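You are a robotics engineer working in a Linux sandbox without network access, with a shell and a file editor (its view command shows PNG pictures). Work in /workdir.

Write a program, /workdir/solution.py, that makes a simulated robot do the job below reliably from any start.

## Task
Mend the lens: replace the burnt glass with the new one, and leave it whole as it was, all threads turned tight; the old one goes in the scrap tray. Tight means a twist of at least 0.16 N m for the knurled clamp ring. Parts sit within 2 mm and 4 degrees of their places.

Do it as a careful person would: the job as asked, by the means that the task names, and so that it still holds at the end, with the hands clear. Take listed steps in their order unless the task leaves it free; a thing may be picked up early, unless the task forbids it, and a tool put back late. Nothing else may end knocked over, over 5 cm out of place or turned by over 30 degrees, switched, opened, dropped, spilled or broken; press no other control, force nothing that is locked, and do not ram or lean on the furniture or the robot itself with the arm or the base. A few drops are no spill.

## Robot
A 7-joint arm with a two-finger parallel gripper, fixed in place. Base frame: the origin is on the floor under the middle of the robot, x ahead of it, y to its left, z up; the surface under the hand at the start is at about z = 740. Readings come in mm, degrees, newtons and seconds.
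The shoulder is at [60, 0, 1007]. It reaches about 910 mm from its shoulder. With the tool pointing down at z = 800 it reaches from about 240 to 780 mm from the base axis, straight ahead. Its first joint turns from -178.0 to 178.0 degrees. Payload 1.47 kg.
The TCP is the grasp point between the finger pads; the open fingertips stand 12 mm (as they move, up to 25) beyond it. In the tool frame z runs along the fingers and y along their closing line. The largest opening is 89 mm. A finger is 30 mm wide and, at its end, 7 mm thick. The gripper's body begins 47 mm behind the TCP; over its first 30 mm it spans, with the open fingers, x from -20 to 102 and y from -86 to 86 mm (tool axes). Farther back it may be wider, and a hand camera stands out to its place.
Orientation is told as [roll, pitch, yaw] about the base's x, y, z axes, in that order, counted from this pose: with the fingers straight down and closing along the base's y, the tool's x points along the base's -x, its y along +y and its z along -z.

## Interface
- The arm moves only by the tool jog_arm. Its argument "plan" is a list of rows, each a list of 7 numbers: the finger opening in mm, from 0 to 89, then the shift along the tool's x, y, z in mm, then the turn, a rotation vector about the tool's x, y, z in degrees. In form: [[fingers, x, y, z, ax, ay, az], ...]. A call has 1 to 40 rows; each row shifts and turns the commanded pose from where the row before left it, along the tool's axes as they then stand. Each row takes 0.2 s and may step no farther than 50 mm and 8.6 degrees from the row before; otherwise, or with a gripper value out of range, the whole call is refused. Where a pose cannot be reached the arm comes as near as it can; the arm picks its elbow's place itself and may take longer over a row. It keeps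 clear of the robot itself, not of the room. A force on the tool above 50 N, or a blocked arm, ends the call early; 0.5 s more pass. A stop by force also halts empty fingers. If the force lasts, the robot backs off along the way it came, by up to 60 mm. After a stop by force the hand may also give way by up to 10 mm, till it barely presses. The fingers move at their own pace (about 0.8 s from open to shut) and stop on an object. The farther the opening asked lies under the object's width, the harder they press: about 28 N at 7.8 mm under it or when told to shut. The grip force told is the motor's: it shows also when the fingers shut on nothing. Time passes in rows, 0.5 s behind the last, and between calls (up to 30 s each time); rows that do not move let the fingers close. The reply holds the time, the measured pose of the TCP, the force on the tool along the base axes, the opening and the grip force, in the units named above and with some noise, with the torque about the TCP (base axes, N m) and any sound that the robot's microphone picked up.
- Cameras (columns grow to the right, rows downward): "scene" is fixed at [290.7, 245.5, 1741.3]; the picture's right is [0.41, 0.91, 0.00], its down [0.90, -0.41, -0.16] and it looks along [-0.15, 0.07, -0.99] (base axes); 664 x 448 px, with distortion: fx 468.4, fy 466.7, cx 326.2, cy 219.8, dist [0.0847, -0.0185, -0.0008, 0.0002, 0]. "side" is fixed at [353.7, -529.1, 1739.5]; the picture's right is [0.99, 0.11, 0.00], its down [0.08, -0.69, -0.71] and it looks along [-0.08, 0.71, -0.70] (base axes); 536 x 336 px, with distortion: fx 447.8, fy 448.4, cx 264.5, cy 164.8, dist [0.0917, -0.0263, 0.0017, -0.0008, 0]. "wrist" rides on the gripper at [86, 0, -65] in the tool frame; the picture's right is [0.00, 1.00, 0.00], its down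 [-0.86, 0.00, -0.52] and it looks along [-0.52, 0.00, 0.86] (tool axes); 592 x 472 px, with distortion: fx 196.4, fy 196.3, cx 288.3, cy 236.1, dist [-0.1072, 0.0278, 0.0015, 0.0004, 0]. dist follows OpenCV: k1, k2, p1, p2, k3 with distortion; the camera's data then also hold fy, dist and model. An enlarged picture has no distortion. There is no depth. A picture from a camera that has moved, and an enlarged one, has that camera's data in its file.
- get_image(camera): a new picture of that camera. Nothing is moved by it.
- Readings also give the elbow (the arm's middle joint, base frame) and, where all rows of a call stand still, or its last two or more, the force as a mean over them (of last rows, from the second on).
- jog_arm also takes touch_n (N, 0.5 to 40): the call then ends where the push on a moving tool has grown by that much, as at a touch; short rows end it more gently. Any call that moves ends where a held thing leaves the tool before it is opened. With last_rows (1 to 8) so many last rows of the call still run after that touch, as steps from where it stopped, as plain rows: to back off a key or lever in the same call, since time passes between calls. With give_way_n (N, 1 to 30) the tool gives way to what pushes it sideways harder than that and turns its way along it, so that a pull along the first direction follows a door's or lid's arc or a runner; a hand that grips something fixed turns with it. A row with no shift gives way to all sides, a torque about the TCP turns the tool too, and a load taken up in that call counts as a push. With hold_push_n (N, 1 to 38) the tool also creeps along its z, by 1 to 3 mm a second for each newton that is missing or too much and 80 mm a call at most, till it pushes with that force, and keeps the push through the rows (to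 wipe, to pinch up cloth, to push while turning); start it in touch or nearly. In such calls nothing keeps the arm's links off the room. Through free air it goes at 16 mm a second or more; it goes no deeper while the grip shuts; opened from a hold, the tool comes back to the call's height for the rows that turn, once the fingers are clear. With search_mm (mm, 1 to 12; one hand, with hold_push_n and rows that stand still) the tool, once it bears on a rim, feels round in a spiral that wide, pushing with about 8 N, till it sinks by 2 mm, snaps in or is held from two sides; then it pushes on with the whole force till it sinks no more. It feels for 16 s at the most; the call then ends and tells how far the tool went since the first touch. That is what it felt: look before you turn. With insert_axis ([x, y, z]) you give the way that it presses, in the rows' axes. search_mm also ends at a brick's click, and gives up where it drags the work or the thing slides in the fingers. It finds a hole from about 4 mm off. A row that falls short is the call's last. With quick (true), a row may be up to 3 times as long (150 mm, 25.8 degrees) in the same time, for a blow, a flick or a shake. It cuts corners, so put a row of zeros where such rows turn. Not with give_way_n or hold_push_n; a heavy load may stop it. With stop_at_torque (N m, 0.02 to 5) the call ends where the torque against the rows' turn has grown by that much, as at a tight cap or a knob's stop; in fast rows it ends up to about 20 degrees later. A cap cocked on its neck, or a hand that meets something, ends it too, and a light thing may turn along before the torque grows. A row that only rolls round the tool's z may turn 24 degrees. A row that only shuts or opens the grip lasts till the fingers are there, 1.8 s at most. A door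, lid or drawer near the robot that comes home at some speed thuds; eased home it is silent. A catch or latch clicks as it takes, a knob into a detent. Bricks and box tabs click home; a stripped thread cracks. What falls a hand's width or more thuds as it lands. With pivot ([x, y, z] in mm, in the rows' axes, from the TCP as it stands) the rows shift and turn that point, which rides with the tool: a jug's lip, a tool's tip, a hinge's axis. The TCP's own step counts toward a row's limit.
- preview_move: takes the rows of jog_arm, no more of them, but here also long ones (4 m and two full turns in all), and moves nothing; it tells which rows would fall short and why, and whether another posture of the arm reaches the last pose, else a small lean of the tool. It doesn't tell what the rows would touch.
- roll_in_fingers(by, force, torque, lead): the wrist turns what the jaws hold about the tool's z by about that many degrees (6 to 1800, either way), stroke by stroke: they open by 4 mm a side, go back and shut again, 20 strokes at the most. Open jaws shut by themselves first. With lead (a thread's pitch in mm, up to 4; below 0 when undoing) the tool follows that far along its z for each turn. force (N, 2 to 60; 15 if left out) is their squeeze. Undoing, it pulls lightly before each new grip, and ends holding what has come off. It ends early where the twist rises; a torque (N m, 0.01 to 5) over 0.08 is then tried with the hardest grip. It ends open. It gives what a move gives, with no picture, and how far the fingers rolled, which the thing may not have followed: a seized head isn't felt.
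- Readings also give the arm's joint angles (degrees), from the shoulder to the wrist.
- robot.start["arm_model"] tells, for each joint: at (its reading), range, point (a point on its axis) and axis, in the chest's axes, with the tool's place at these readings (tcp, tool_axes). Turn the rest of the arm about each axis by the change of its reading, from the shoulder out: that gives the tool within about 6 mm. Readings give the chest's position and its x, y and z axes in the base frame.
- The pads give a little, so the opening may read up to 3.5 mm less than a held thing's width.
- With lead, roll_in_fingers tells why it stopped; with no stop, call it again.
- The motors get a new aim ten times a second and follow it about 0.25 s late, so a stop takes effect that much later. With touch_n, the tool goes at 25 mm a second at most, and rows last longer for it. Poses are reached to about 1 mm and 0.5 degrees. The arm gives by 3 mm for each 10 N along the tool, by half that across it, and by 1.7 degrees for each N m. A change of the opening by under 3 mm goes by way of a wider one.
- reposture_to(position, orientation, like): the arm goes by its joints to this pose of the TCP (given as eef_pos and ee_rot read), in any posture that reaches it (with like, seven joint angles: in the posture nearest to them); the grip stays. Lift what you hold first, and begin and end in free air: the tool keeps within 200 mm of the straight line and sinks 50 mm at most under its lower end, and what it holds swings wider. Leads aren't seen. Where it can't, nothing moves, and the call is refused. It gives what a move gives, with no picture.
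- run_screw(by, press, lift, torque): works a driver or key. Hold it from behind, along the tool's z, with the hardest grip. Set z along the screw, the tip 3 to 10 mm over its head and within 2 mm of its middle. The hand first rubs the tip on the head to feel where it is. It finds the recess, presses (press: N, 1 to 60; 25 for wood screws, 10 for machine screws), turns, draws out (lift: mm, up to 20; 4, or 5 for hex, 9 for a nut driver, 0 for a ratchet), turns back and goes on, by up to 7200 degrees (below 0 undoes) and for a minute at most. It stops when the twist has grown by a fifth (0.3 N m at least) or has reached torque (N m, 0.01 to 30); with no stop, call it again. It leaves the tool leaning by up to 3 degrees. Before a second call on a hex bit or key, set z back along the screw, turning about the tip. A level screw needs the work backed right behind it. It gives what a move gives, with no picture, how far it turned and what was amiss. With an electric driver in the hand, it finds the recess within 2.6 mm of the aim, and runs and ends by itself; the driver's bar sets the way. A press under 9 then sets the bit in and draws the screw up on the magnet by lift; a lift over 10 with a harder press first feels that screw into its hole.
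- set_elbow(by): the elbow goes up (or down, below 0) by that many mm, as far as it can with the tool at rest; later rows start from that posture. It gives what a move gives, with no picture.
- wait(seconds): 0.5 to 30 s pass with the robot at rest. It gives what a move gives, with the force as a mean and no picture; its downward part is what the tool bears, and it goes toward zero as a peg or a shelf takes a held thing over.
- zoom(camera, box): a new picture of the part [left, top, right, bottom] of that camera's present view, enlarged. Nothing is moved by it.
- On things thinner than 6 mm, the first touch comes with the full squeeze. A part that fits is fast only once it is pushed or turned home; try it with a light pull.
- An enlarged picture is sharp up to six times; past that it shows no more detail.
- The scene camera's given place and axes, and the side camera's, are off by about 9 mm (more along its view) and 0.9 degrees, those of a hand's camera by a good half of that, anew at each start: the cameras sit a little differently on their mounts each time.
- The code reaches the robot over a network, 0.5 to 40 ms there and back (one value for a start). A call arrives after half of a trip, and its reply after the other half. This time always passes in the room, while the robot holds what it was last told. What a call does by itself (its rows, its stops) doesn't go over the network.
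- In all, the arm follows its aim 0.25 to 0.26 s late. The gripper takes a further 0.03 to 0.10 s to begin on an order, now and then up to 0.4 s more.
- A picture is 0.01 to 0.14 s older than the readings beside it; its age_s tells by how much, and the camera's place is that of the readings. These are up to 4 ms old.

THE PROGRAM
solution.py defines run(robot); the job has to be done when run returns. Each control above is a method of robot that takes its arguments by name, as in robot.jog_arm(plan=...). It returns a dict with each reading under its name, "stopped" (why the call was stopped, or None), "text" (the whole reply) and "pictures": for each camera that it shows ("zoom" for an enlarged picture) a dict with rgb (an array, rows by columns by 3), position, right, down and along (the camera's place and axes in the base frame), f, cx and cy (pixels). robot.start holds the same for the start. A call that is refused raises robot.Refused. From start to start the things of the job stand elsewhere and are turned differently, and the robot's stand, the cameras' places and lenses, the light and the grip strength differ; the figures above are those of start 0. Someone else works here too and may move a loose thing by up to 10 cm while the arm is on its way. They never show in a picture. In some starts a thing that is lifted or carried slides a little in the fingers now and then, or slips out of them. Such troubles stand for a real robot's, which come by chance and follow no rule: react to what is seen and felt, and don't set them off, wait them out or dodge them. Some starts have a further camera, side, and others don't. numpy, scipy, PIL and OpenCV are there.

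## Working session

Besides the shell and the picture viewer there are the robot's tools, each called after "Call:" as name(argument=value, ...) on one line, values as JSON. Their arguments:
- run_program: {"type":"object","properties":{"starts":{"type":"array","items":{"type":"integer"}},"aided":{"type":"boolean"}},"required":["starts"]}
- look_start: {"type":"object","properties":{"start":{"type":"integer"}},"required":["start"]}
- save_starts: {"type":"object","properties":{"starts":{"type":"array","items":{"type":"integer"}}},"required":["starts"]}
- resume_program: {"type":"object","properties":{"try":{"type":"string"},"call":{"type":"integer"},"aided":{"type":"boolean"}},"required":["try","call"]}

Start 0 reads:
t: 0.0
eef_pos: [-16.3, 467.2, 1096.9]
ee_rot: [0.0, 0.0, 0.0]
contact_force: [-0.1, -0.2, 0.3]
moment: [-0.01, 0.0, -0.01]
grip_width: 88.6
grip_force: 0.0
joint angles: [98.3, -0.7, 1.0, 96.4, 0.0, 84.3, -80.7]
elbow: [50.4, 45.6, 1301.4]
chest position: [-0.1, -0.1, 1007.1]
chest axes: [[1.0, 0.0, 0.0], [0.0, 1.0, 0.0], [0.0, 0.0, 1.0]]
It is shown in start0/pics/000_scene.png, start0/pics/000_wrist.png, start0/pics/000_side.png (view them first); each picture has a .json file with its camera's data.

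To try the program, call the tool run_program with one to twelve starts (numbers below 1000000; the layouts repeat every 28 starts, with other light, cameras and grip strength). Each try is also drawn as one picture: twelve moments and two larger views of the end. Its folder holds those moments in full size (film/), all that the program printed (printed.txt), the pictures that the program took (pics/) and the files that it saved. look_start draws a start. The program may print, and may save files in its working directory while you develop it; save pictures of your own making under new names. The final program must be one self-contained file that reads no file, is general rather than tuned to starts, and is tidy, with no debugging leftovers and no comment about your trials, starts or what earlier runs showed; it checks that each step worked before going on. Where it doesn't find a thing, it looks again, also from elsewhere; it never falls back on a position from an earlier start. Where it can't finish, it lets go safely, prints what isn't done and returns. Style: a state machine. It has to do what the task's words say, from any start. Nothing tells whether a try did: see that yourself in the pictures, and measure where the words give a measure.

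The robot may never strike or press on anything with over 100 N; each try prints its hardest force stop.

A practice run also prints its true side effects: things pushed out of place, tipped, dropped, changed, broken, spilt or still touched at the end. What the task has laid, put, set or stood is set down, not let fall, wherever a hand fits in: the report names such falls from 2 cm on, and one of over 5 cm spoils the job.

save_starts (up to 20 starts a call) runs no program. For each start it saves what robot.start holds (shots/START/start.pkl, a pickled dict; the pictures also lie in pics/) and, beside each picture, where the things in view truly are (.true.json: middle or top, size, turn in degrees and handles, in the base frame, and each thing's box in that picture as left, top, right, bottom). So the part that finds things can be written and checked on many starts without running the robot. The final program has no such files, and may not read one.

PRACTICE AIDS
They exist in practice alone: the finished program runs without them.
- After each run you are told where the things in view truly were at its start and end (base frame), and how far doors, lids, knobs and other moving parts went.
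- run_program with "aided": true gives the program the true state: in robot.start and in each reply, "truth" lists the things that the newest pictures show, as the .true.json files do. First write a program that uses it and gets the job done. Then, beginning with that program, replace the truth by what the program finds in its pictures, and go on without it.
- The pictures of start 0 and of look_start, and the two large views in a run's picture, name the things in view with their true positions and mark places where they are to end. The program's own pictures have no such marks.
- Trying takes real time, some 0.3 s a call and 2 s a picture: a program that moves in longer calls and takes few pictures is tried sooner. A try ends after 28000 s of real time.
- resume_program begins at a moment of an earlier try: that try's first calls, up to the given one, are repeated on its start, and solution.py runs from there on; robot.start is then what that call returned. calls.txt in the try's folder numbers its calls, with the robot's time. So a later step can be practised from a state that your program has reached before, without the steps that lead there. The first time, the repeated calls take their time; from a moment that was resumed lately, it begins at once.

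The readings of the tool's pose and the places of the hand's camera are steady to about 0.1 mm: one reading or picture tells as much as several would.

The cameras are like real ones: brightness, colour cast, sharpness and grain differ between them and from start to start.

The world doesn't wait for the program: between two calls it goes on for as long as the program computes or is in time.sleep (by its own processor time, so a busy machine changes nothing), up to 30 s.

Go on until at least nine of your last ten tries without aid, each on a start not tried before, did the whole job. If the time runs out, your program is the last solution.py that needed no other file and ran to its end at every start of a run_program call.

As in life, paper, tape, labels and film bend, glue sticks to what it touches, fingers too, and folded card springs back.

```bash
cd /workdir; ls -laR . | head -50; cat start0/pics/*.json; nproc; python3 -c "import cv2, scipy, numpy; print(cv2.__version__, scipy.__version__, numpy.__version__)"
```

```text
.:
total 16
drwxr-xr-x  4 agent agent 4096 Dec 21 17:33 .
drwxr-xr-x 22 root  root  4096 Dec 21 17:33 ..
drwxr-xr-x  2 agent agent 4096 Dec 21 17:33 pics
drwxr-xr-x  3 agent agent 4096 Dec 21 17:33 start0

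./pics:
total 8
drwxr-xr-x 2 agent agent 4096 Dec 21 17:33 .
drwxr-xr-x 4 agent agent 4096 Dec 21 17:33 ..

./start0:
total 12
drwxr-xr-x 3 agent agent 4096 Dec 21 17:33 .
drwxr-xr-x 4 agent agent 4096 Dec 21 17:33 ..
drwxr-xr-x 2 agent agent 4096 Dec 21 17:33 pics

./start0/pics:
total 968
drwxr-xr-x 2 agent agent   4096 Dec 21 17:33 .
drwxr-xr-x 3 agent agent   4096 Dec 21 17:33 ..
-rw-r--r-- 1 agent agent    273 Jan  1  1970 000_scene.json
-rw-r--r-- 1 agent agent 383695 Jan  1  1970 000_scene.png
-rw-r--r-- 1 agent agent    274 Jan  1  1970 000_side.json
-rw-r--r-- 1 agent agent 250376 Jan  1  1970 000_side.png
-rw-r--r-- 1 agent agent    274 Jan  1  1970 000_wrist.json
-rw-r--r-- 1 agent agent 329886 Jan  1  1970 000_wrist.png
{"position": [290.7, 245.5, 1741.3], "right": [0.4137, 0.9104, 0.0], "down": [0.8986, -0.4083, -0.1604], "along": [-0.1461, 0.0664, -0.987], "f": 468.4, "cx": 326.2, "cy": 219.8, "fy": 466.7, "dist": [0.0847, -0.0185, -0.0008, 0.0002, 0], "model": "radial", "age_s": 0.033}{"position": [353.7, -529.1, 1739.5], "right": [0.9938, 0.1116, 0.0], "down": [0.078, -0.6949, -0.7149], "along": [-0.0798, 0.7104, -0.6992], "f": 447.8, "cx": 264.5, "cy": 164.8, "fy": 448.4, "dist": [0.0917, -0.0263, 0.0017, -0.0008, 0], "model": "radial", "age_s": 0.033}{"position": [-101.3, 467.0, 1162.3], "right": [0.0005, 1.0, -0.0007], "down": [0.8559, -0.0001, 0.5172], "along": [0.5172, -0.0008, -0.8559], "f": 196.4, "cx": 288.3, "cy": 236.1, "fy": 196.3, "dist": [-0.1072, 0.0278, 0.0015, 0.0004, 0], "model": "radial", "age_s": 0.029}2
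4.12.0 1.16.1 2.3.5
```

View /workdir/start0/pics/000_scene.png

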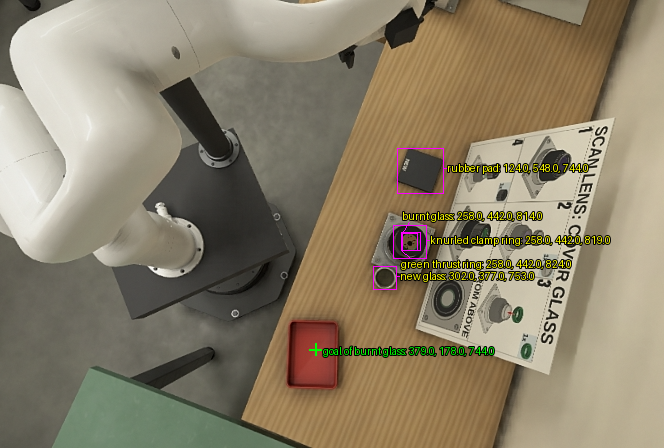

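View /workdir/start0/pics/000_wrist.png

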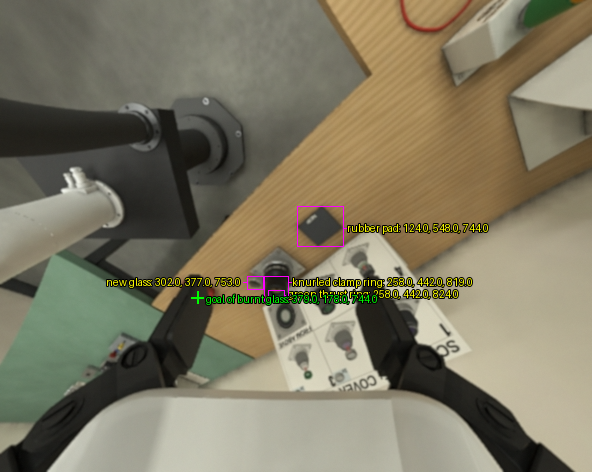

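View /workdir/start0/pics/000_side.png

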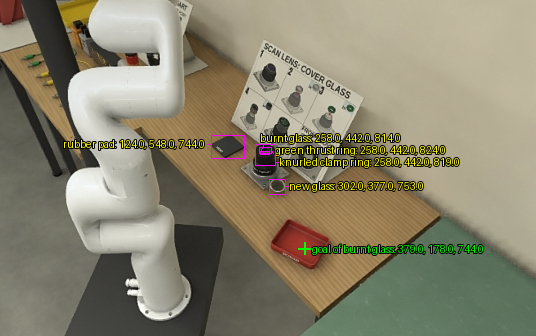

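Call:
save_starts(starts=[0,1,2,3,4,5,6,7,8,9,10,11,12,13])

```text
shots/0: start.pkl, pics/000_scene.true.json, pics/000_wrist.true.json, pics/000_side.true.json
shots/1: start.pkl, pics/000_scene.true.json, pics/000_wrist.true.json, pics/000_side.true.json
shots/2: start.pkl, pics/000_scene.true.json, pics/000_wrist.true.json, pics/000_side.true.json
shots/3: start.pkl, pics/000_scene.true.json, pics/000_wrist.true.json, pics/000_side.true.json
shots/4: start.pkl, pics/000_scene.true.json, pics/000_wrist.true.json, pics/000_side.true.json
shots/5: start.pkl, pics/000_scene.true.json, pics/000_wrist.true.json, pics/000_side.true.json
shots/6: start.pkl, pics/000_scene.true.json, pics/000_wrist.true.json, pics/000_side.true.json
shots/7: start.pkl, pics/000_scene.true.json, pics/000_wrist.true.json, pics/000_side.true.json
shots/8: start.pkl, pics/000_scene.true.json, pics/000_wrist.true.json, pics/000_side.true.json
shots/9: start.pkl, pics/000_scene.true.json, pics/000_wrist.true.json, pics/000_side.true.json
shots/10: start.pkl, pics/000_scene.true.json, pics/000_wrist.true.json, pics/000_side.true.json
shots/11: start.pkl, pics/000_scene.true.json, pics/000_wrist.true.json, pics/000_side.true.json
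shots/12: start.pkl, pics/000_scene.true.json, pics/000_wrist.true.json, pics/000_side.true.json
shots/13: start.pkl, pics/000_scene.true.json, pics/000_wrist.true.json, pics/000_side.true.json
```

```bash
cd /workdir; cat > solution.py <<'EOF'
def run(robot):
    print(robot.start.keys())
    print(robot.start["text"])
    print(robot.start["arm_model"])
    print(robot.start.get("truth"))
    robot.zoom(camera="scene", box=[410,110,620,380])
    robot.zoom(camera="scene", box=[355,200,465,300])
    robot.zoom(camera="side", box=[225,35,370,185])
    robot.zoom(camera="side", box=[225,130,315,200])
    robot.zoom(camera="side", box=[228,60,318,125])
    robot.zoom(camera="side", box=[280,75,370,140])
    robot.zoom(camera="scene", box=[480,120,610,230])
    robot.zoom(camera="scene", box=[470,200,600,310])
    robot.zoom(camera="scene", box=[410,270,560,380])
    robot.zoom(camera="scene", box=[430,130,540,280])
EOF
```

```text
(no output)
```

Call:
run_program(starts=[0], aided=true)

```text
start 0: the program ran to its end; ended at 0 s after 10 calls; force stops 0; side effects: none; picture: runs/002_start0/film.png
truly, at the start (base frame, mm): new glass middle [302.0, 377.0, 753.0], turned -122.0 degrees; green thrust ring middle [258.0, 442.0, 824.0], turned -45.0 degrees; knurled clamp ring middle [258.0, 442.0, 819.0], turned -45.0 degrees; burnt glass middle [258.0, 442.0, 814.0], turned -45.0 degrees; lens scrap top [379.0, 178.0, 744.0], turned -26.0 degrees; rubber pad middle [124.0, 548.0, 744.0], turned -45.0 degrees
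truly, at the end (base frame, mm): new glass middle [302.0, 377.0, 753.0], turned -122.0 degrees; green thrust ring middle [258.0, 442.0, 824.0], turned -45.0 degrees; knurled clamp ring middle [258.0, 442.0, 819.0], turned -45.0 degrees; burnt glass middle [258.0, 442.0, 814.0], turned -45.0 degrees; lens scrap top [379.0, 178.0, 744.0], turned -26.0 degrees; rubber pad middle [124.0, 548.0, 744.0], turned -45.0 degrees
dict_keys(['stopped', 'text', 't', 'eef_pos', 'ee_rot', 'contact_force', 'moment', 'grip_width', 'grip_force', 'joint angles', 'elbow', 'chest position', 'chest axes', 'truth', 'pictures', 'arm_model'])
t: 0.0
eef_pos: [-16.3, 467.2, 1096.9]
ee_rot: [0.0, 0.0, 0.0]
contact_force: [-0.1, -0.2, 0.3]
moment: [-0.01, 0.0, -0.01]
grip_width: 88.6
grip_force: 0.0
joint angles: [98.3, -0.7, 1.0, 96.4, 0.0, 84.3, -80.7]
elbow: [50.4, 45.6, 1301.4]
chest position: [-0.1, -0.1, 1007.1]
chest axes: [[1.0, 0.0, 0.0], [0.0, 1.0, 0.0], [0.0, 0.0, 1.0]]
{'at': [98.3, -0.71, 0.95, 96.41, 0.01, 84.29, -80.74], 'range': [[-175.0, 175.0], [-116.0, 118.0], [-175.0, 175.0], [-3.0, 181.0], [-175.0, 175.0], [-95.0, 178.0], [-175.0, 175.0]], 'point': [[60.0, 0.0, 0.0], [60.0, 0.0, 0.0], [60.5, -3.6, 293.0], [52.1, 48.2, 293.6], [-4.0, 392.2, 336.7], [-4.0, 392.2, 336.7], [-16.2, 467.2, 239.7]], 'axis': [[0.0, 0.0, 1.0], [-0.9895, -0.1444, 0.0], [0.0018, -0.0123, 0.9999], [-0.987, -0.1609, -0.0002], [-0.16, 0.9821, -0.0993], [-0.987, -0.1608, -0.0001], [0.0001, 0.0001, -1.0]], 'slides': [False, False, False, False, False, False, False], 'tcp': [-16.2, 467.2, 89.9], 'tool_axes': [[-1.0, 0.0001, -0.0001], [0.0001, 1.0, 0.0001], [0.0001, 0.0001, -1.0]]}
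[{'name': 'new glass', 'centre': [302.0, 377.0, 753.0], 'size': [46.0, 46.0, 15.0], 'yaw': -122.0, 'tilt': 15, 'foot_top_z': [739.0, 767.0]}, {'name': 'green thrust ring', 'centre': [258.0, 442.0, 824.0], 'size': [46.0, 46.0, 15.0], 'yaw': -45.0, 'tilt': 0, 'foot_top_z': [816.0, 831.0]}, {'name': 'knurled clamp ring', 'centre': [258.0, 442.0, 819.0], 'size': [60.0, 60.0, 32.0], 'yaw': -45.0, 'tilt': 0, 'foot_top_z': [803.0, 835.0]}, {'name': 'burnt glass', 'centre': [258.0, 442.0, 814.0], 'size': [46.0, 46.0, 15.0], 'yaw': -45.0, 'tilt': 0, 'foot_top_z': [806.0, 821.0]}, {'name': 'lens scrap', 'top': [379.0, 178.0, 744.0], 'size': [124.0, 94.0], 'yaw': -26.0}, {'name': 'rubber pad', 'centre': [124.0, 548.0, 744.0], 'size': [80.0, 80.0, 8.0], 'yaw': -45.0, 'tilt': 0, 'foot_top_z': [740.0, 748.0]}]
```

```bash
cd /workdir; ls -R runs | head -80; cat runs/002_start0/calls.txt; cat shots/0/pics/000_scene.true.json
```

```text
runs:
002_start0

runs/002_start0:
calls.txt
film
film.png
pics
printed.txt
solution.py

runs/002_start0/film:
00_0s.png
01_0s.png
02_0s.png
03_0s.png
04_0s.png
05_0s.png
06_0s.png
07_0s.png
08_0s.png
09_0s.png
10_0s.png
11_0s.png

runs/002_start0/pics:
000_scene.json
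000_scene.png
000_side.json
000_side.png
000_wrist.json
000_wrist.png
001_zoom.json
001_zoom.png
002_zoom.json
002_zoom.png
003_zoom.json
003_zoom.png
004_zoom.json
004_zoom.png
005_zoom.json
005_zoom.png
006_zoom.json
006_zoom.png
007_zoom.json
007_zoom.png
008_zoom.json
008_zoom.png
009_zoom.json
009_zoom.png
010_zoom.json
010_zoom.png
1 0.0 s zoom
2 0.1 s zoom
3 0.1 s zoom
4 0.1 s zoom
5 0.1 s zoom
6 0.1 s zoom
7 0.1 s zoom
8 0.1 s zoom
9 0.2 s zoom
10 0.2 s zoom
{"time_s": 0.0, "things": [{"name": "new glass", "centre": [302.0, 377.0, 753.0], "size": [46.0, 46.0, 15.0], "yaw": -122.0, "tilt": 15, "foot_top_z": [739.0, 767.0], "box": [373, 266, 396, 289]}, {"name": "green thrust ring", "centre": [258.0, 442.0, 824.0], "size": [46.0, 46.0, 15.0], "yaw": -45.0, "tilt": 0, "foot_top_z": [816.0, 831.0], "box": [401, 232, 420, 250]}, {"name": "knurled clamp ring", "centre": [258.0, 442.0, 819.0], "size": [60.0, 60.0, 32.0], "yaw": -45.0, "tilt": 0, "foot_top_z": [803.0, 835.0], "box": [393, 225, 426, 258]}, {"name": "burnt glass", "centre": [258.0, 442.0, 814.0], "size": [46.0, 46.0, 15.0], "yaw": -45.0, "tilt": 0, "foot_top_z": [806.0, 821.0], "box": [402, 233, 417, 250]}, {"name": "lens scrap", "top": [379.0, 178.0, 744.0], "size": [124.0, 94.0], "yaw": -26.0}, {"name": "rubber pad", "centre": [124.0, 548.0, 744.0], "size": [80.0, 80.0, 8.0], "yaw": -45.0, "tilt": 0, "foot_top_z": [740.0, 748.0], "box": [397, 148, 443, 193]}]}
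```

View /workdir/runs/002_start0/pics/001_zoom.png

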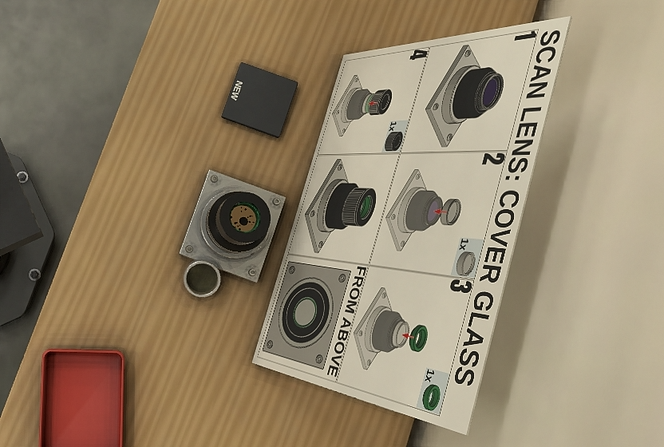

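View /workdir/runs/002_start0/pics/002_zoom.png

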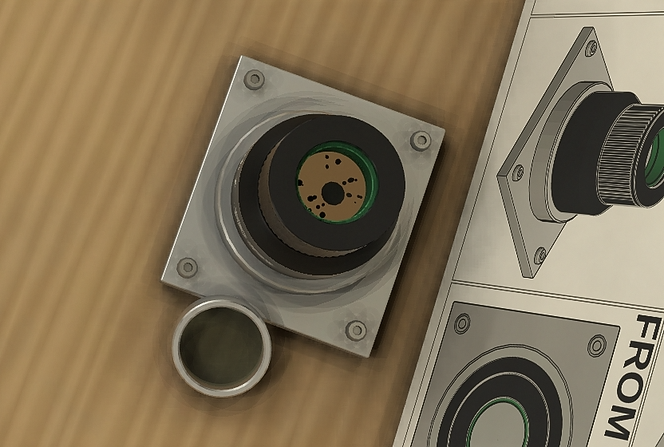

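View /workdir/runs/002_start0/pics/003_zoom.png

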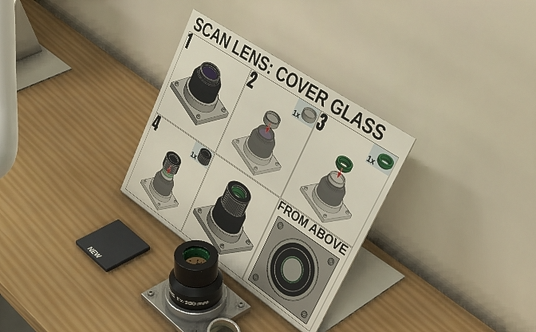

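View /workdir/runs/002_start0/pics/004_zoom.png

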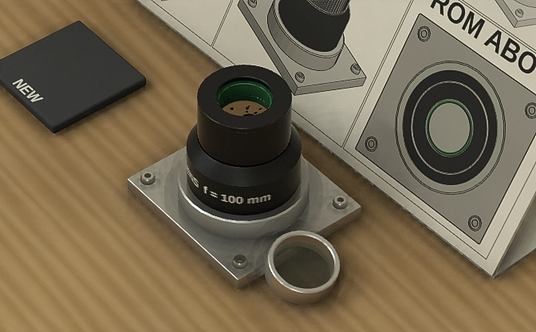

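```bash
cd /workdir; cat > /tmp/a.py <<'EOF'
import pickle, json, numpy as np, glob
for s in range(14):
    st=pickle.load(open(f'shots/{s}/start.pkl','rb'))
    print(s, st['eef_pos'], st['ee_rot'], st['joint angles'], list(st['pictures'].keys()), st['chest position'], st['arm_model']['point'][0])
    th={}
    for f in glob.glob(f'shots/{s}/pics/*.true.json'):
        for t in json.load(open(f))['things']: th[t['name']]=t
    for n,t in th.items(): print('    ',n,t.get('centre',t.get('top')),t['size'],t['yaw'],t.get('tilt'),t.get('foot_top_z'))
    for c,p in st['pictures'].items(): print('      ',c,p['position'],p['along'],p['f'],p['rgb'].shape)
EOF
python3 /tmp/a.py
```

```text
0 [-16.3, 467.2, 1096.9] [0.0, 0.0, 0.0] [98.3, -0.7, 1.0, 96.4, 0.0, 84.3, -80.7] ['scene', 'wrist', 'side'] [-0.1, -0.1, 1007.1] [60.0, 0.0, 0.0]
     new glass [302.0, 377.0, 753.0] [46.0, 46.0, 15.0] -122.0 15 [739.0, 767.0]
     green thrust ring [258.0, 442.0, 824.0] [46.0, 46.0, 15.0] -45.0 0 [816.0, 831.0]
     knurled clamp ring [258.0, 442.0, 819.0] [60.0, 60.0, 32.0] -45.0 0 [803.0, 835.0]
     burnt glass [258.0, 442.0, 814.0] [46.0, 46.0, 15.0] -45.0 0 [806.0, 821.0]
     lens scrap [379.0, 178.0, 744.0] [124.0, 94.0] -26.0 None None
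     rubber pad [124.0, 548.0, 744.0] [80.0, 80.0, 8.0] -45.0 0 [740.0, 748.0]
       scene [ 290.7  245.5 1741.3] [-0.1461  0.0664 -0.987 ] 468.4 (448, 664, 3)
       wrist [-101.3  467.  1162.3] [ 5.172e-01 -8.000e-04 -8.559e-01] 196.4 (472, 592, 3)
       side [ 353.7 -529.1 1739.5] [-0.0798  0.7104 -0.6992] 447.8 (336, 536, 3)
1 [264.9, 272.2, 1053.3] [0.0, 0.0, 0.0] [52.5, -27.0, 0.4, 128.4, 0.2, 78.6, -127.2] ['scene', 'wrist', 'side'] [0.0, 0.0, 1007.0] [60.0, 0.0, 0.0]
     new glass [98.0, 655.0, 752.0] [46.0, 46.0, 15.0] 87.0 11 [739.0, 764.0]
     green thrust ring [223.0, 477.0, 824.0] [46.0, 46.0, 15.0] -45.0 0 [816.0, 831.0]
     knurled clamp ring [223.0, 477.0, 819.0] [60.0, 60.0, 32.0] -45.0 0 [803.0, 835.0]
     burnt glass [223.0, 477.0, 814.0] [46.0, 46.0, 15.0] -45.0 0 [806.0, 821.0]
     lens scrap [273.0, 272.0, 744.0] [124.0, 94.0] -48.0 None None
     scrap tray [273.0, 272.0, 752.0] [130.0, 100.0, 25.0] -48.0 0 [740.0, 765.0]
     lens leaflet [353.0, 607.0, 873.0] [420.0, 193.0, 265.0] -45.0 0 [740.0, 1005.0]
       scene [-152.2  403.4 1655. ] [ 0.3697 -0.0294 -0.9287] 603.1 (448, 664, 3)
       wrist [ 179.2  272.8 1118.6] [ 0.5179  0.0014 -0.8554] 196.4 (472, 592, 3)
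       side [ 264.4 -190.9 1433.2] [-0.1115  0.7127 -0.6926] 447.8 (336, 536, 3)
2 [363.1, 146.9, 1117.1] [0.0, 0.0, 0.0] [69.9, -32.5, -30.5, 116.9, -15.8, 91.8, -137.1] ['scene', 'wrist', 'side'] [-0.1, -0.1, 1007.0] [60.0, 0.0, 0.0]
     new glass [259.0, 463.0, 747.0] [46.0, 46.0, 15.0] 38.0 0 [740.0, 755.0]
     green thrust ring [293.0, 548.0, 824.0] [46.0, 46.0, 15.0] -45.0 0 [816.0, 831.0]
     knurled clamp ring [293.0, 548.0, 819.0] [60.0, 60.0, 32.0] -45.0 0 [803.0, 835.0]
     burnt glass [293.0, 548.0, 814.0] [46.0, 46.0, 15.0] -45.0 0 [806.0, 821.0]
     lens scrap [375.0, 388.0, 744.0] [124.0, 94.0] -20.0 None None
     scrap tray [375.0, 388.0, 752.0] [130.0, 100.0, 25.0] -20.0 0 [740.0, 765.0]
       scene [ 259.9  127.4 1675.3] [ 0.0076  0.3872 -0.922 ] 603.1 (448, 664, 3)
       wrist [ 277.5  147.3 1182.1] [ 5.177e-01 -8.000e-04 -8.555e-01] 196.4 (472, 592, 3)
       side [-550.7  648.9 1654.8] [ 0.7603 -0.1951 -0.6195] 447.8 (336, 536, 3)
3 [45.6, 423.6, 1112.5] [0.0, 0.0, 0.0] [91.0, -10.0, 0.9, 103.8, 0.1, 86.2, -88.1] ['scene', 'wrist', 'side'] [0.2, -0.0, 1007.0] [60.0, 0.0, 0.0]
     new glass [249.0, 527.0, 747.0] [46.0, 46.0, 15.0] -143.0 0 [740.0, 755.0]
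     green thrust ring [329.0, 583.0, 824.0] [46.0, 46.0, 15.0] -45.0 0 [816.0, 831.0]
     knurled clamp ring [329.0, 583.0, 819.0] [60.0, 60.0, 32.0] -45.0 0 [803.0, 835.0]
     burnt glass [329.0, 583.0, 814.0] [46.0, 46.0, 15.0] -45.0 0 [806.0, 821.0]
     lens scrap [447.0, 411.0, 744.0] [124.0, 94.0] -74.0 None None
       scene [ 156.6  280.9 1704.8] [ 0.1653  0.2435 -0.9557] 603.1 (448, 664, 3)
       wrist [ -40.4  422.6 1177.6] [ 5.180e-01 -6.000e-04 -8.554e-01] 196.4 (472, 592, 3)
       side [-290.9  786.2 1414.2] [ 0.7085 -0.339  -0.6189] 447.8 (336, 536, 3)
4 [380.8, 92.0, 1075.5] [0.0, 0.0, 0.0] [67.9, -38.0, -36.5, 124.6, -21.5, 87.7, -141.4] ['scene', 'wrist', 'side'] [-0.0, 0.0, 1007.1] [60.0, 0.0, 0.0]
     new glass [75.0, 453.0, 747.0] [46.0, 46.0, 15.0] -168.0 0 [740.0, 755.0]
     green thrust ring [258.0, 442.0, 824.0] [46.0, 46.0, 15.0] -45.0 0 [816.0, 831.0]
     knurled clamp ring [258.0, 442.0, 819.0] [60.0, 60.0, 32.0] -45.0 0 [803.0, 835.0]
     burnt glass [258.0, 442.0, 814.0] [46.0, 46.0, 15.0] -45.0 0 [806.0, 821.0]
     lens scrap [394.0, 177.0, 744.0] [124.0, 94.0] -20.0 None None
     scrap tray [394.0, 177.0, 752.0] [130.0, 100.0, 25.0] -20.0 0 [740.0, 765.0]
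       scene [  50.1  173.6 1703.7] [ 0.1765  0.1042 -0.9788] 547.5 (448, 664, 3)
       wrist [ 294.3   91.4 1140.7] [ 5.174e-01 -4.000e-04 -8.557e-01] 196.4 (472, 592, 3)
       side [-770.6  318.9 2116.9] [ 0.618  -0.0184 -0.7859] 447.8 (336, 536, 3)
5 [397.2, 80.5, 1118.4] [0.0, 0.0, 0.0] [82.8, -41.6, -44.0, 113.8, -27.7, 97.7, -137.1] ['scene', 'wrist', 'side'] [-0.1, -0.1, 1007.1] [60.0, 0.0, 0.0]
     new glass [438.0, 401.0, 754.0] [46.0, 46.0, 15.0] 142.0 17 [737.0, 770.0]
     green thrust ring [364.0, 407.0, 824.0] [46.0, 46.0, 15.0] -45.0 0 [816.0, 831.0]
     knurled clamp ring [364.0, 407.0, 819.0] [60.0, 60.0, 32.0] -45.0 0 [803.0, 835.0]
     burnt glass [364.0, 407.0, 814.0] [46.0, 46.0, 15.0] -45.0 0 [806.0, 821.0]
     lens scrap [506.0, 201.0, 744.0] [124.0, 94.0] -59.0 None None
     scrap tray [506.0, 201.0, 752.0] [130.0, 100.0, 25.0] -59.0 0 [740.0, 765.0]
       scene [ 304.8  351.  1705.3] [ 0.0475 -0.0691 -0.9965] 577.4 (448, 664, 3)
       wrist [ 309.9   80.4 1183.8] [ 5.17e-01 -4.00e-04 -8.56e-01] 196.4 (472, 592, 3)
       side [-352.2  481.2 1784.1] [ 0.646  -0.1683 -0.7445] 447.8 (336, 536, 3)
6 [442.8, 298.4, 1021.0] [0.0, 0.0, 0.0] [34.8, 1.4, 3.2, 106.4, -0.1, 72.2, -142.0] ['scene', 'wrist', 'side'] [0.0, 0.1, 1007.0] [60.0, 0.0, 0.0]
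     new glass [509.0, 410.0, 747.0] [46.0, 46.0, 15.0] 71.0 0 [740.0, 755.0]
     green thrust ring [435.0, 548.0, 824.0] [46.0, 46.0, 15.0] -45.0 0 [816.0, 831.0]
     knurled clamp ring [435.0, 548.0, 819.0] [60.0, 60.0, 32.0] -45.0 0 [803.0, 835.0]
     burnt glass [435.0, 548.0, 814.0] [46.0, 46.0, 15.0] -45.0 0 [806.0, 821.0]
     lens scrap [671.0, 399.0, 744.0] [124.0, 94.0] -60.0 None None
     scrap tray [671.0, 399.0, 752.0] [130.0, 100.0, 25.0] -60.0 0 [740.0, 765.0]
       scene [ 476.5  318.7 1753.7] [-0.029   0.1721 -0.9846] 541.4 (448, 664, 3)
       wrist [ 357.   297.3 1086.4] [ 0.5178  0.0012 -0.8555] 196.4 (472, 592, 3)
       side [-290.5  464.  1864.4] [ 0.6489  0.0085 -0.7608] 447.8 (336, 536, 3)
7 [210.0, 465.7, 1052.2] [0.0, 0.0, 0.0] [72.0, 1.9, 0.1, 100.7, 0.0, 77.4, -107.9] ['scene', 'wrist', 'side'] [0.1, 0.1, 1006.9] [60.0, 0.0, 0.0]
     new glass [166.0, 688.0, 753.0] [46.0, 46.0, 15.0] -46.0 14 [738.0, 768.0]
     green thrust ring [364.0, 619.0, 824.0] [46.0, 46.0, 15.0] -45.0 0 [816.0, 831.0]
     knurled clamp ring [364.0, 619.0, 819.0] [60.0, 60.0, 32.0] -45.0 0 [803.0, 835.0]
     burnt glass [364.0, 619.0, 814.0] [46.0, 46.0, 15.0] -45.0 0 [806.0, 821.0]
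     lens scrap [593.0, 417.0, 744.0] [124.0, 94.0] -56.0 None None
     rubber pad [218.0, 695.0, 744.0] [80.0, 80.0, 8.0] -50.0 0 [740.0, 748.0]
     lens leaflet [469.0, 751.0, 873.0] [420.0, 193.0, 265.0] -46.0 0 [740.0, 1005.0]
       scene [   4.9  418.2 1717.1] [ 0.3237  0.1548 -0.9334] 521.0 (448, 664, 3)
       wrist [ 123.   465.6 1117.7] [ 0.517   0.0009 -0.856 ] 196.4 (472, 592, 3)
       side [ 498.3  -86.3 1552.1] [-0.191   0.6622 -0.7246] 447.8 (336, 536, 3)
8 [31.3, 382.6, 1107.8] [0.0, 0.0, 0.0] [93.4, -17.8, 0.8, 111.9, 0.2, 85.8, -85.9] ['scene', 'wrist', 'side'] [0.0, -0.1, 1007.1] [60.0, 0.0, 0.0]
     new glass [102.0, 514.0, 747.0] [46.0, 46.0, 15.0] -47.0 0 [740.0, 755.0]
     green thrust ring [364.0, 407.0, 824.0] [46.0, 46.0, 15.0] -45.0 0 [816.0, 831.0]
     knurled clamp ring [364.0, 407.0, 819.0] [60.0, 60.0, 32.0] -45.0 0 [803.0, 835.0]
     burnt glass [364.0, 407.0, 814.0] [46.0, 46.0, 15.0] -45.0 0 [806.0, 821.0]
     lens scrap [495.0, 185.0, 744.0] [124.0, 94.0] -52.0 None None
     rubber pad [230.0, 513.0, 744.0] [80.0, 80.0, 8.0] -45.0 0 [740.0, 748.0]
       scene [ 152.7  167.9 1734. ] [ 0.1293  0.1763 -0.9758] 603.1 (448, 664, 3)
       wrist [ -54.4  383.7 1173.1] [ 5.182e-01 -5.000e-04 -8.553e-01] 196.4 (472, 592, 3)
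       side [ 461.3 -370.4 1876.3] [-0.134   0.5736 -0.8081] 447.8 (336, 536, 3)
9 [383.6, 258.9, 1067.3] [0.0, 0.0, 0.0] [42.2, -12.6, -3.1, 113.8, -0.7, 78.8, -140.7] ['scene', 'wrist', 'side'] [0.1, -0.0, 1007.0] [60.0, 0.0, 0.0]
     new glass [153.0, 550.0, 752.0] [46.0, 46.0, 15.0] -37.0 12 [739.0, 765.0]
     green thrust ring [293.0, 477.0, 824.0] [46.0, 46.0, 15.0] -45.0 0 [816.0, 831.0]
     knurled clamp ring [293.0, 477.0, 819.0] [60.0, 60.0, 32.0] -45.0 0 [803.0, 835.0]
     burnt glass [293.0, 477.0, 814.0] [46.0, 46.0, 15.0] -45.0 0 [806.0, 821.0]
     lens scrap [523.0, 289.0, 744.0] [124.0, 94.0] -29.0 None None
     scrap tray [523.0, 289.0, 752.0] [130.0, 100.0, 25.0] -29.0 0 [740.0, 765.0]
     lens leaflet [397.0, 636.0, 873.0] [420.0, 193.0, 265.0] -42.0 0 [740.0, 1005.0]
       scene [ 455.5  394.9 1742.5] [-0.1698  0.0258 -0.9851] 446.4 (448, 664, 3)
       wrist [ 296.8  258.3 1132.4] [ 0.5158 -0.0013 -0.8567] 196.4 (472, 592, 3)
       side [-393.9  387.9 1399.5] [ 0.806   0.0103 -0.5919] 447.8 (336, 536, 3)
10 [354.6, 144.5, 1119.1] [0.0, 0.0, 0.0] [65.7, -32.8, -27.1, 117.7, -14.3, 92.1, -138.1] ['scene', 'wrist', 'side'] [-0.1, -0.1, 1007.0] [60.0, 0.0, 0.0]
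     new glass [200.0, 471.0, 747.0] [46.0, 46.0, 15.0] 78.0 0 [740.0, 755.0]
     green thrust ring [293.0, 548.0, 824.0] [46.0, 46.0, 15.0] -45.0 0 [816.0, 831.0]
     knurled clamp ring [293.0, 548.0, 819.0] [60.0, 60.0, 32.0] -45.0 0 [803.0, 835.0]
     burnt glass [293.0, 548.0, 814.0] [46.0, 46.0, 15.0] -45.0 0 [806.0, 821.0]
     lens scrap [425.0, 329.0, 744.0] [124.0, 94.0] -58.0 None None
     scrap tray [425.0, 329.0, 752.0] [130.0, 100.0, 25.0] -58.0 0 [740.0, 765.0]
       scene [  73.6  325.1 1722.2] [ 0.1719  0.1064 -0.9793] 602.7 (448, 664, 3)
       wrist [ 267.3  144.9 1184.6] [ 5.168e-01  2.000e-04 -8.562e-01] 196.4 (472, 592, 3)
       side [-437.1  713.4 1808.4] [ 0.6321 -0.2392 -0.737 ] 447.8 (336, 536, 3)
11 [122.3, 423.3, 1098.0] [0.0, 0.0, 0.0] [81.1, -9.6, 0.5, 105.8, 0.1, 83.8, -98.4] ['scene', 'wrist', 'side'] [-0.0, -0.0, 1007.1] [60.0, 0.0, 0.0]
     new glass [152.0, 444.0, 747.0] [46.0, 46.0, 15.0] 64.0 0 [740.0, 755.0]
     green thrust ring [258.0, 513.0, 824.0] [46.0, 46.0, 15.0] -45.0 0 [816.0, 831.0]
     knurled clamp ring [258.0, 513.0, 819.0] [60.0, 60.0, 32.0] -45.0 0 [803.0, 835.0]
     burnt glass [258.0, 513.0, 814.0] [46.0, 46.0, 15.0] -45.0 0 [806.0, 821.0]
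     lens scrap [404.0, 368.0, 744.0] [124.0, 94.0] -38.0 None None
     rubber pad [124.0, 619.0, 744.0] [80.0, 80.0, 8.0] -45.0 0 [740.0, 748.0]
     lens leaflet [372.0, 660.0, 873.0] [420.0, 193.0, 265.0] -43.0 0 [740.0, 1005.0]
       scene [ 227.4   96.4 1675.8] [ 0.0896  0.3833 -0.9193] 603.1 (448, 664, 3)
       wrist [  36.   422.4 1163.4] [ 5.176e-01  3.000e-04 -8.556e-01] 196.4 (472, 592, 3)
       side [-413.   499.4 1426.1] [ 0.785  -0.0775 -0.6146] 447.8 (336, 536, 3)
12 [436.8, 211.7, 1012.9] [0.0, 0.0, 0.0] [43.2, -8.9, -12.9, 118.7, -2.1, 70.0, -148.9] ['scene', 'wrist', 'side'] [-0.1, -0.0, 1007.1] [60.0, 0.0, 0.0]
     new glass [55.0, 641.0, 747.0] [46.0, 46.0, 15.0] 72.0 0 [740.0, 755.0]
     green thrust ring [293.0, 477.0, 824.0] [46.0, 46.0, 15.0] -45.0 0 [816.0, 831.0]
     knurled clamp ring [293.0, 477.0, 819.0] [60.0, 60.0, 32.0] -45.0 0 [803.0, 835.0]
     burnt glass [293.0, 477.0, 814.0] [46.0, 46.0, 15.0] -45.0 0 [806.0, 821.0]
     lens scrap [418.0, 340.0, 744.0] [124.0, 94.0] -35.0 None None
     scrap tray [418.0, 340.0, 752.0] [130.0, 100.0, 25.0] -35.0 0 [740.0, 765.0]
     lens leaflet [455.0, 589.0, 873.0] [420.0, 193.0, 265.0] -45.0 0 [740.0, 1005.0]
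       scene [ -23.1  340.8 1699.7] [ 0.245   0.0948 -0.9649] 512.3 (448, 664, 3)
       wrist [ 349.6  211.7 1078.3] [ 5.166e-01 -7.000e-04 -8.562e-01] 196.4 (472, 592, 3)
       side [-541.6  673.  1768.3] [ 0.6261 -0.2148 -0.7496] 447.8 (336, 536, 3)
13 [164.5, 456.1, 1032.3] [0.0, 0.0, 0.0] [76.9, -2.2, 0.2, 108.6, 0.0, 73.6, -102.9] ['scene', 'wrist', 'side'] [-0.0, 0.0, 1007.0] [60.0, 0.0, 0.0]
     new glass [125.0, 487.0, 753.0] [46.0, 46.0, 15.0] -115.0 14 [739.0, 766.0]
     green thrust ring [258.0, 442.0, 824.0] [46.0, 46.0, 15.0] -45.0 0 [816.0, 831.0]
     knurled clamp ring [258.0, 442.0, 819.0] [60.0, 60.0, 32.0] -45.0 0 [803.0, 835.0]
     burnt glass [258.0, 442.0, 814.0] [46.0, 46.0, 15.0] -45.0 0 [806.0, 821.0]
     lens scrap [372.0, 274.0, 744.0] [124.0, 94.0] -47.0 None None
     rubber pad [163.0, 524.0, 744.0] [80.0, 80.0, 8.0] -37.0 0 [740.0, 748.0]
     lens leaflet [347.0, 591.0, 873.0] [420.0, 193.0, 265.0] -40.0 0 [740.0, 1005.0]
     scrap tray [372.0, 274.0, 752.0] [130.0, 100.0, 25.0] -47.0 0 [740.0, 765.0]
       scene [ 411.2  455.5 2017.4] [-0.2    -0.1008 -0.9746] 603.1 (448, 664, 3)
       wrist [  79.1  455.3 1097.5] [ 5.168e-01 -1.000e-04 -8.562e-01] 196.4 (472, 592, 3)
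       side [-484.7  247.3 1796.3] [ 0.5985  0.1534 -0.7863] 447.8 (336, 536, 3)
```

```bash
cd /workdir; mkdir -p mine; cat > /tmp/m.py <<'EOF'
import cv2, numpy as np, sys
def mont(files, cols, out, w=664,h=448):
    ims=[]
    for f in files:
        im=cv2.imread(f)
        if im is None: im=np.zeros((h,w,3),np.uint8)
        s=min(w/im.shape[1],h/im.shape[0])
        im=cv2.resize(im,None,fx=s,fy=s,interpolation=cv2.INTER_AREA if s<1 else cv2.INTER_CUBIC)
        c=np.zeros((h,w,3),np.uint8); c[:im.shape[0],:im.shape[1]]=im[:h,:w]
        cv2.putText(c,f[-32:],(4,14),0,0.45,(0,255,255),1)
        ims.append(c)
    while len(ims)%cols: ims.append(np.zeros((h,w,3),np.uint8))
    cv2.imwrite(out,np.vstack([np.hstack(ims[i:i+cols]) for i in range(0,len(ims),cols)]))
if __name__=='__main__':
    out,cols,w,h=sys.argv[1],int(sys.argv[2]),int(sys.argv[3]),int(sys.argv[4])
    mont(sys.argv[5:],cols,out,w,h)
EOF
cp /tmp/m.py mine/m.py
python3 mine/m.py mine/a.png 3 664 448 shots/{1,2,3,4,5,6}/pics/000_scene.png
python3 mine/m.py mine/b.png 3 664 448 shots/{7,8,9,10,11,12}/pics/000_scene.png
```

```text
(no output)
```

View /workdir/mine/a.png

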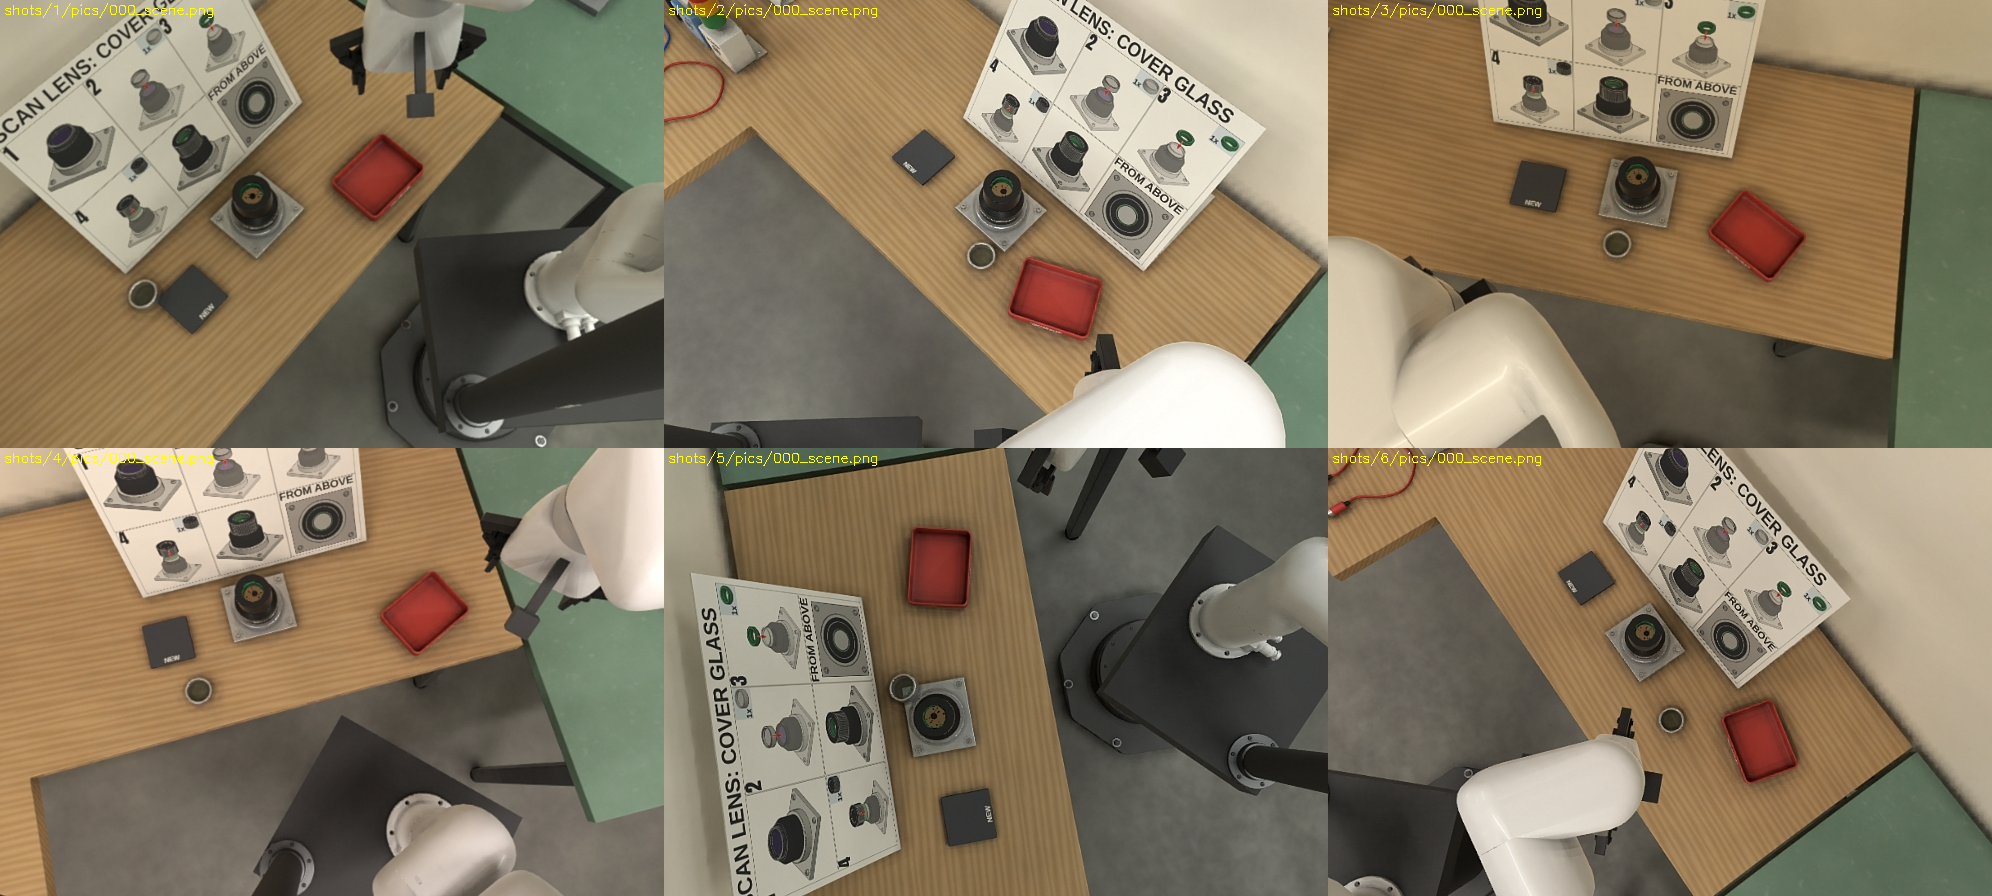

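View /workdir/mine/b.png

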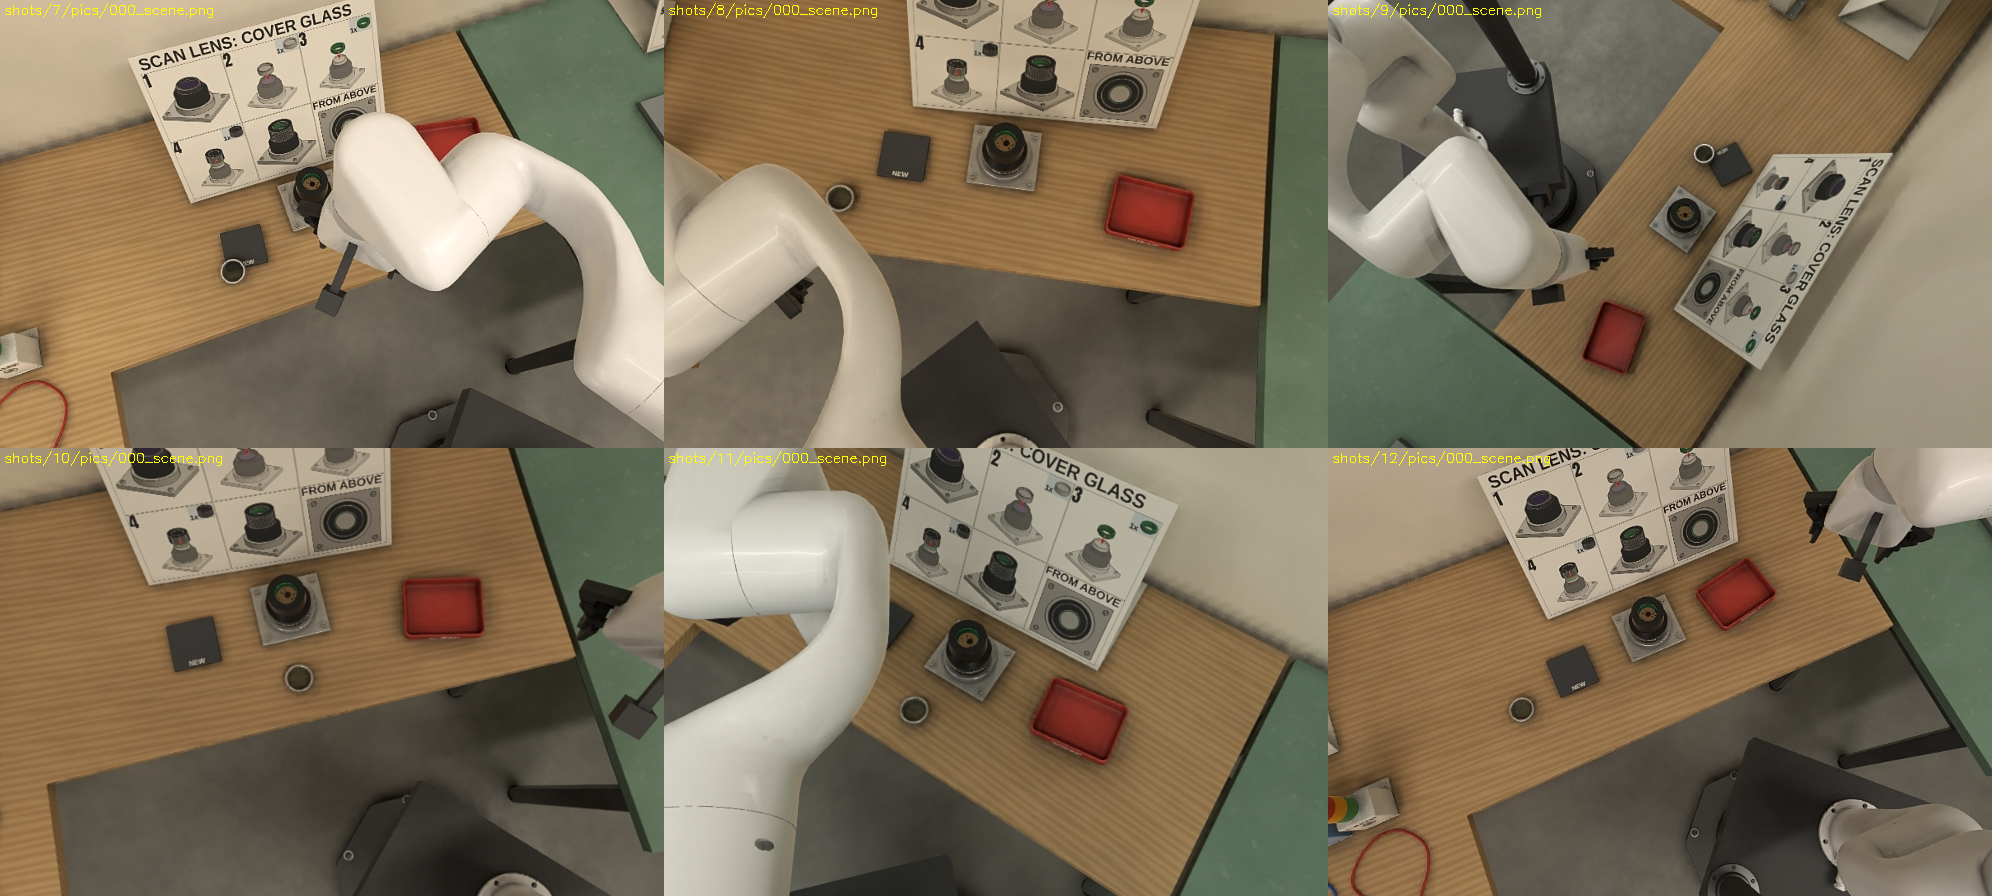

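```bash
cd /workdir; cat > mine/lib0.py <<'EOF'
import numpy as np, cv2, pickle
from scipy.spatial.transform import Rotation as Rot
R0 = np.diag([-1.0, 1.0, -1.0])
def down(yaw): return Rot.from_euler('z', yaw, degrees=True).as_matrix() @ R0
def brief(r):
    return ' | '.join(l for l in r['text'].split('\n') if not l.startswith(('chest','elbow')))
class Arm:
    def __init__(s, robot):
        s.robot = robot; s.take(robot.start); s.grip = 89.0 if s.r['grip_force']<1 else 0.0
    def take(s, r):
        s.r = r; s.p = np.array(r['eef_pos'], float)
        s.R = Rot.from_euler('xyz', r['ee_rot'], degrees=True).as_matrix() @ R0
        return r
    def rows(s, p, R, step=30, turn=8, grip=None, p0=None, Ra=None):
        p0 = s.p if p0 is None else p0; Ra = s.R if Ra is None else Ra
        grip = s.grip if grip is None else grip
        rv = Rot.from_matrix(Ra.T @ R).as_rotvec()
        n = int(max(1, np.ceil(np.linalg.norm(p - p0) / step), np.ceil(np.degrees(np.linalg.norm(rv)) / turn)))
        out = []
        for i in range(n):
            Ri = Ra @ Rot.from_rotvec(rv * i / n).as_matrix()
            out.append([float(grip), *map(float, Ri.T @ (p - p0) / n), *map(float, np.degrees(rv) / n)])
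        return out
    def move(s, p, R=None, step=30, turn=8, grip=None, still=0, **kw):
        R = s.R if R is None else R
        if grip is not None: s.grip = grip
        rows = s.rows(np.array(p, float), R, step, turn) + [[float(s.grip),0,0,0,0,0,0]]*still
        for i in range(0, len(rows), 40):
            r = s.take(s.robot.jog_arm(plan=rows[i:i+40], **kw))
            if r['stopped']: break
        return r
    def jog(s, rows, **kw):
        s.grip = rows[-1][0]
        return s.take(s.robot.jog_arm(plan=[[float(v) for v in r] for r in rows], **kw))
def truth(r, name):
    for t in r.get('truth', []):
        if t['name'] == name: return t
def proj(pic, P):
    d = np.asarray(P, float) - pic['position']
    x = d @ pic['right'] / (d @ pic['along']); y = d @ pic['down'] / (d @ pic['along'])
    if pic.get('dist') is not None:
        k1,k2,p1,p2,k3 = pic['dist']; r2 = x*x+y*y; g = 1+k1*r2+k2*r2*r2+k3*r2**3
        x, y = x*g+2*p1*x*y+p2*(r2+2*x*x), y*g+p1*(r2+2*y*y)+2*p2*x*y
    return np.stack([pic['f']*x+pic['cx'], pic.get('fy',pic['f'])*y+pic['cy']], -1)
def zoom_at(arm, P, radius, cam='wrist'):
    pic = arm.robot.get_image(camera=cam)['pictures'][cam]
    u = proj(pic, P); h = pic['f']*radius/np.linalg.norm(np.array(P)-pic['position'])
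    H,W = pic['rgb'].shape[:2]
    box=[max(0,u[0]-h*W/H),max(0,u[1]-h),min(W,u[0]+h*W/H),min(H,u[1]+h)]
    r = arm.robot.zoom(camera=cam, box=[int(b) for b in box])
    return r
EOF
cat > /tmp/p.py <<'EOF'
def run(robot):
    a = Arm(robot)
    L = np.array(truth(robot.start,'knurled clamp ring')['centre']); L[2]=835
    G = np.array(truth(robot.start,'new glass')['centre'])
    R = down(45)
    r=a.move([a.p[0],a.p[1],1050], R); print(brief(r)); print(r.keys(), r['pictures'].keys())
    r=a.move(L+[0,0,150], R); print(brief(r))
    r=a.move(L+[0,0,50], R); print(brief(r))
    r=zoom_at(a,L,60); print({k:v for k,v in r['pictures']['zoom'].items() if k!='rgb'}, r.keys())
    r=a.move(L+[0,0,20], R); print(brief(r))
    r=zoom_at(a,L-[0,0,15],50)
    for i in range(3):
        r=a.jog([[89,0,0,0,0,0,0]]); print(brief(r))
    r=a.move(G+[0,0,200], R); print(brief(r))
    r=a.move(G+[0,0,40], R); print(brief(r))
    r=zoom_at(a,G,35)
    # fingertip lengths
    P=G+[-60,60,0]
    for w in (89,70,60,46,30,0):
        r=a.move([P[0],P[1],780],R,grip=w,still=3)
        r=a.move([P[0],P[1],740],R,step=2,touch_n=3); print(w,brief(r))
    r=a.move([P[0],P[1],900],R)
EOF
cat mine/lib0.py /tmp/p.py > solution.py
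```

```text
(no output)
```

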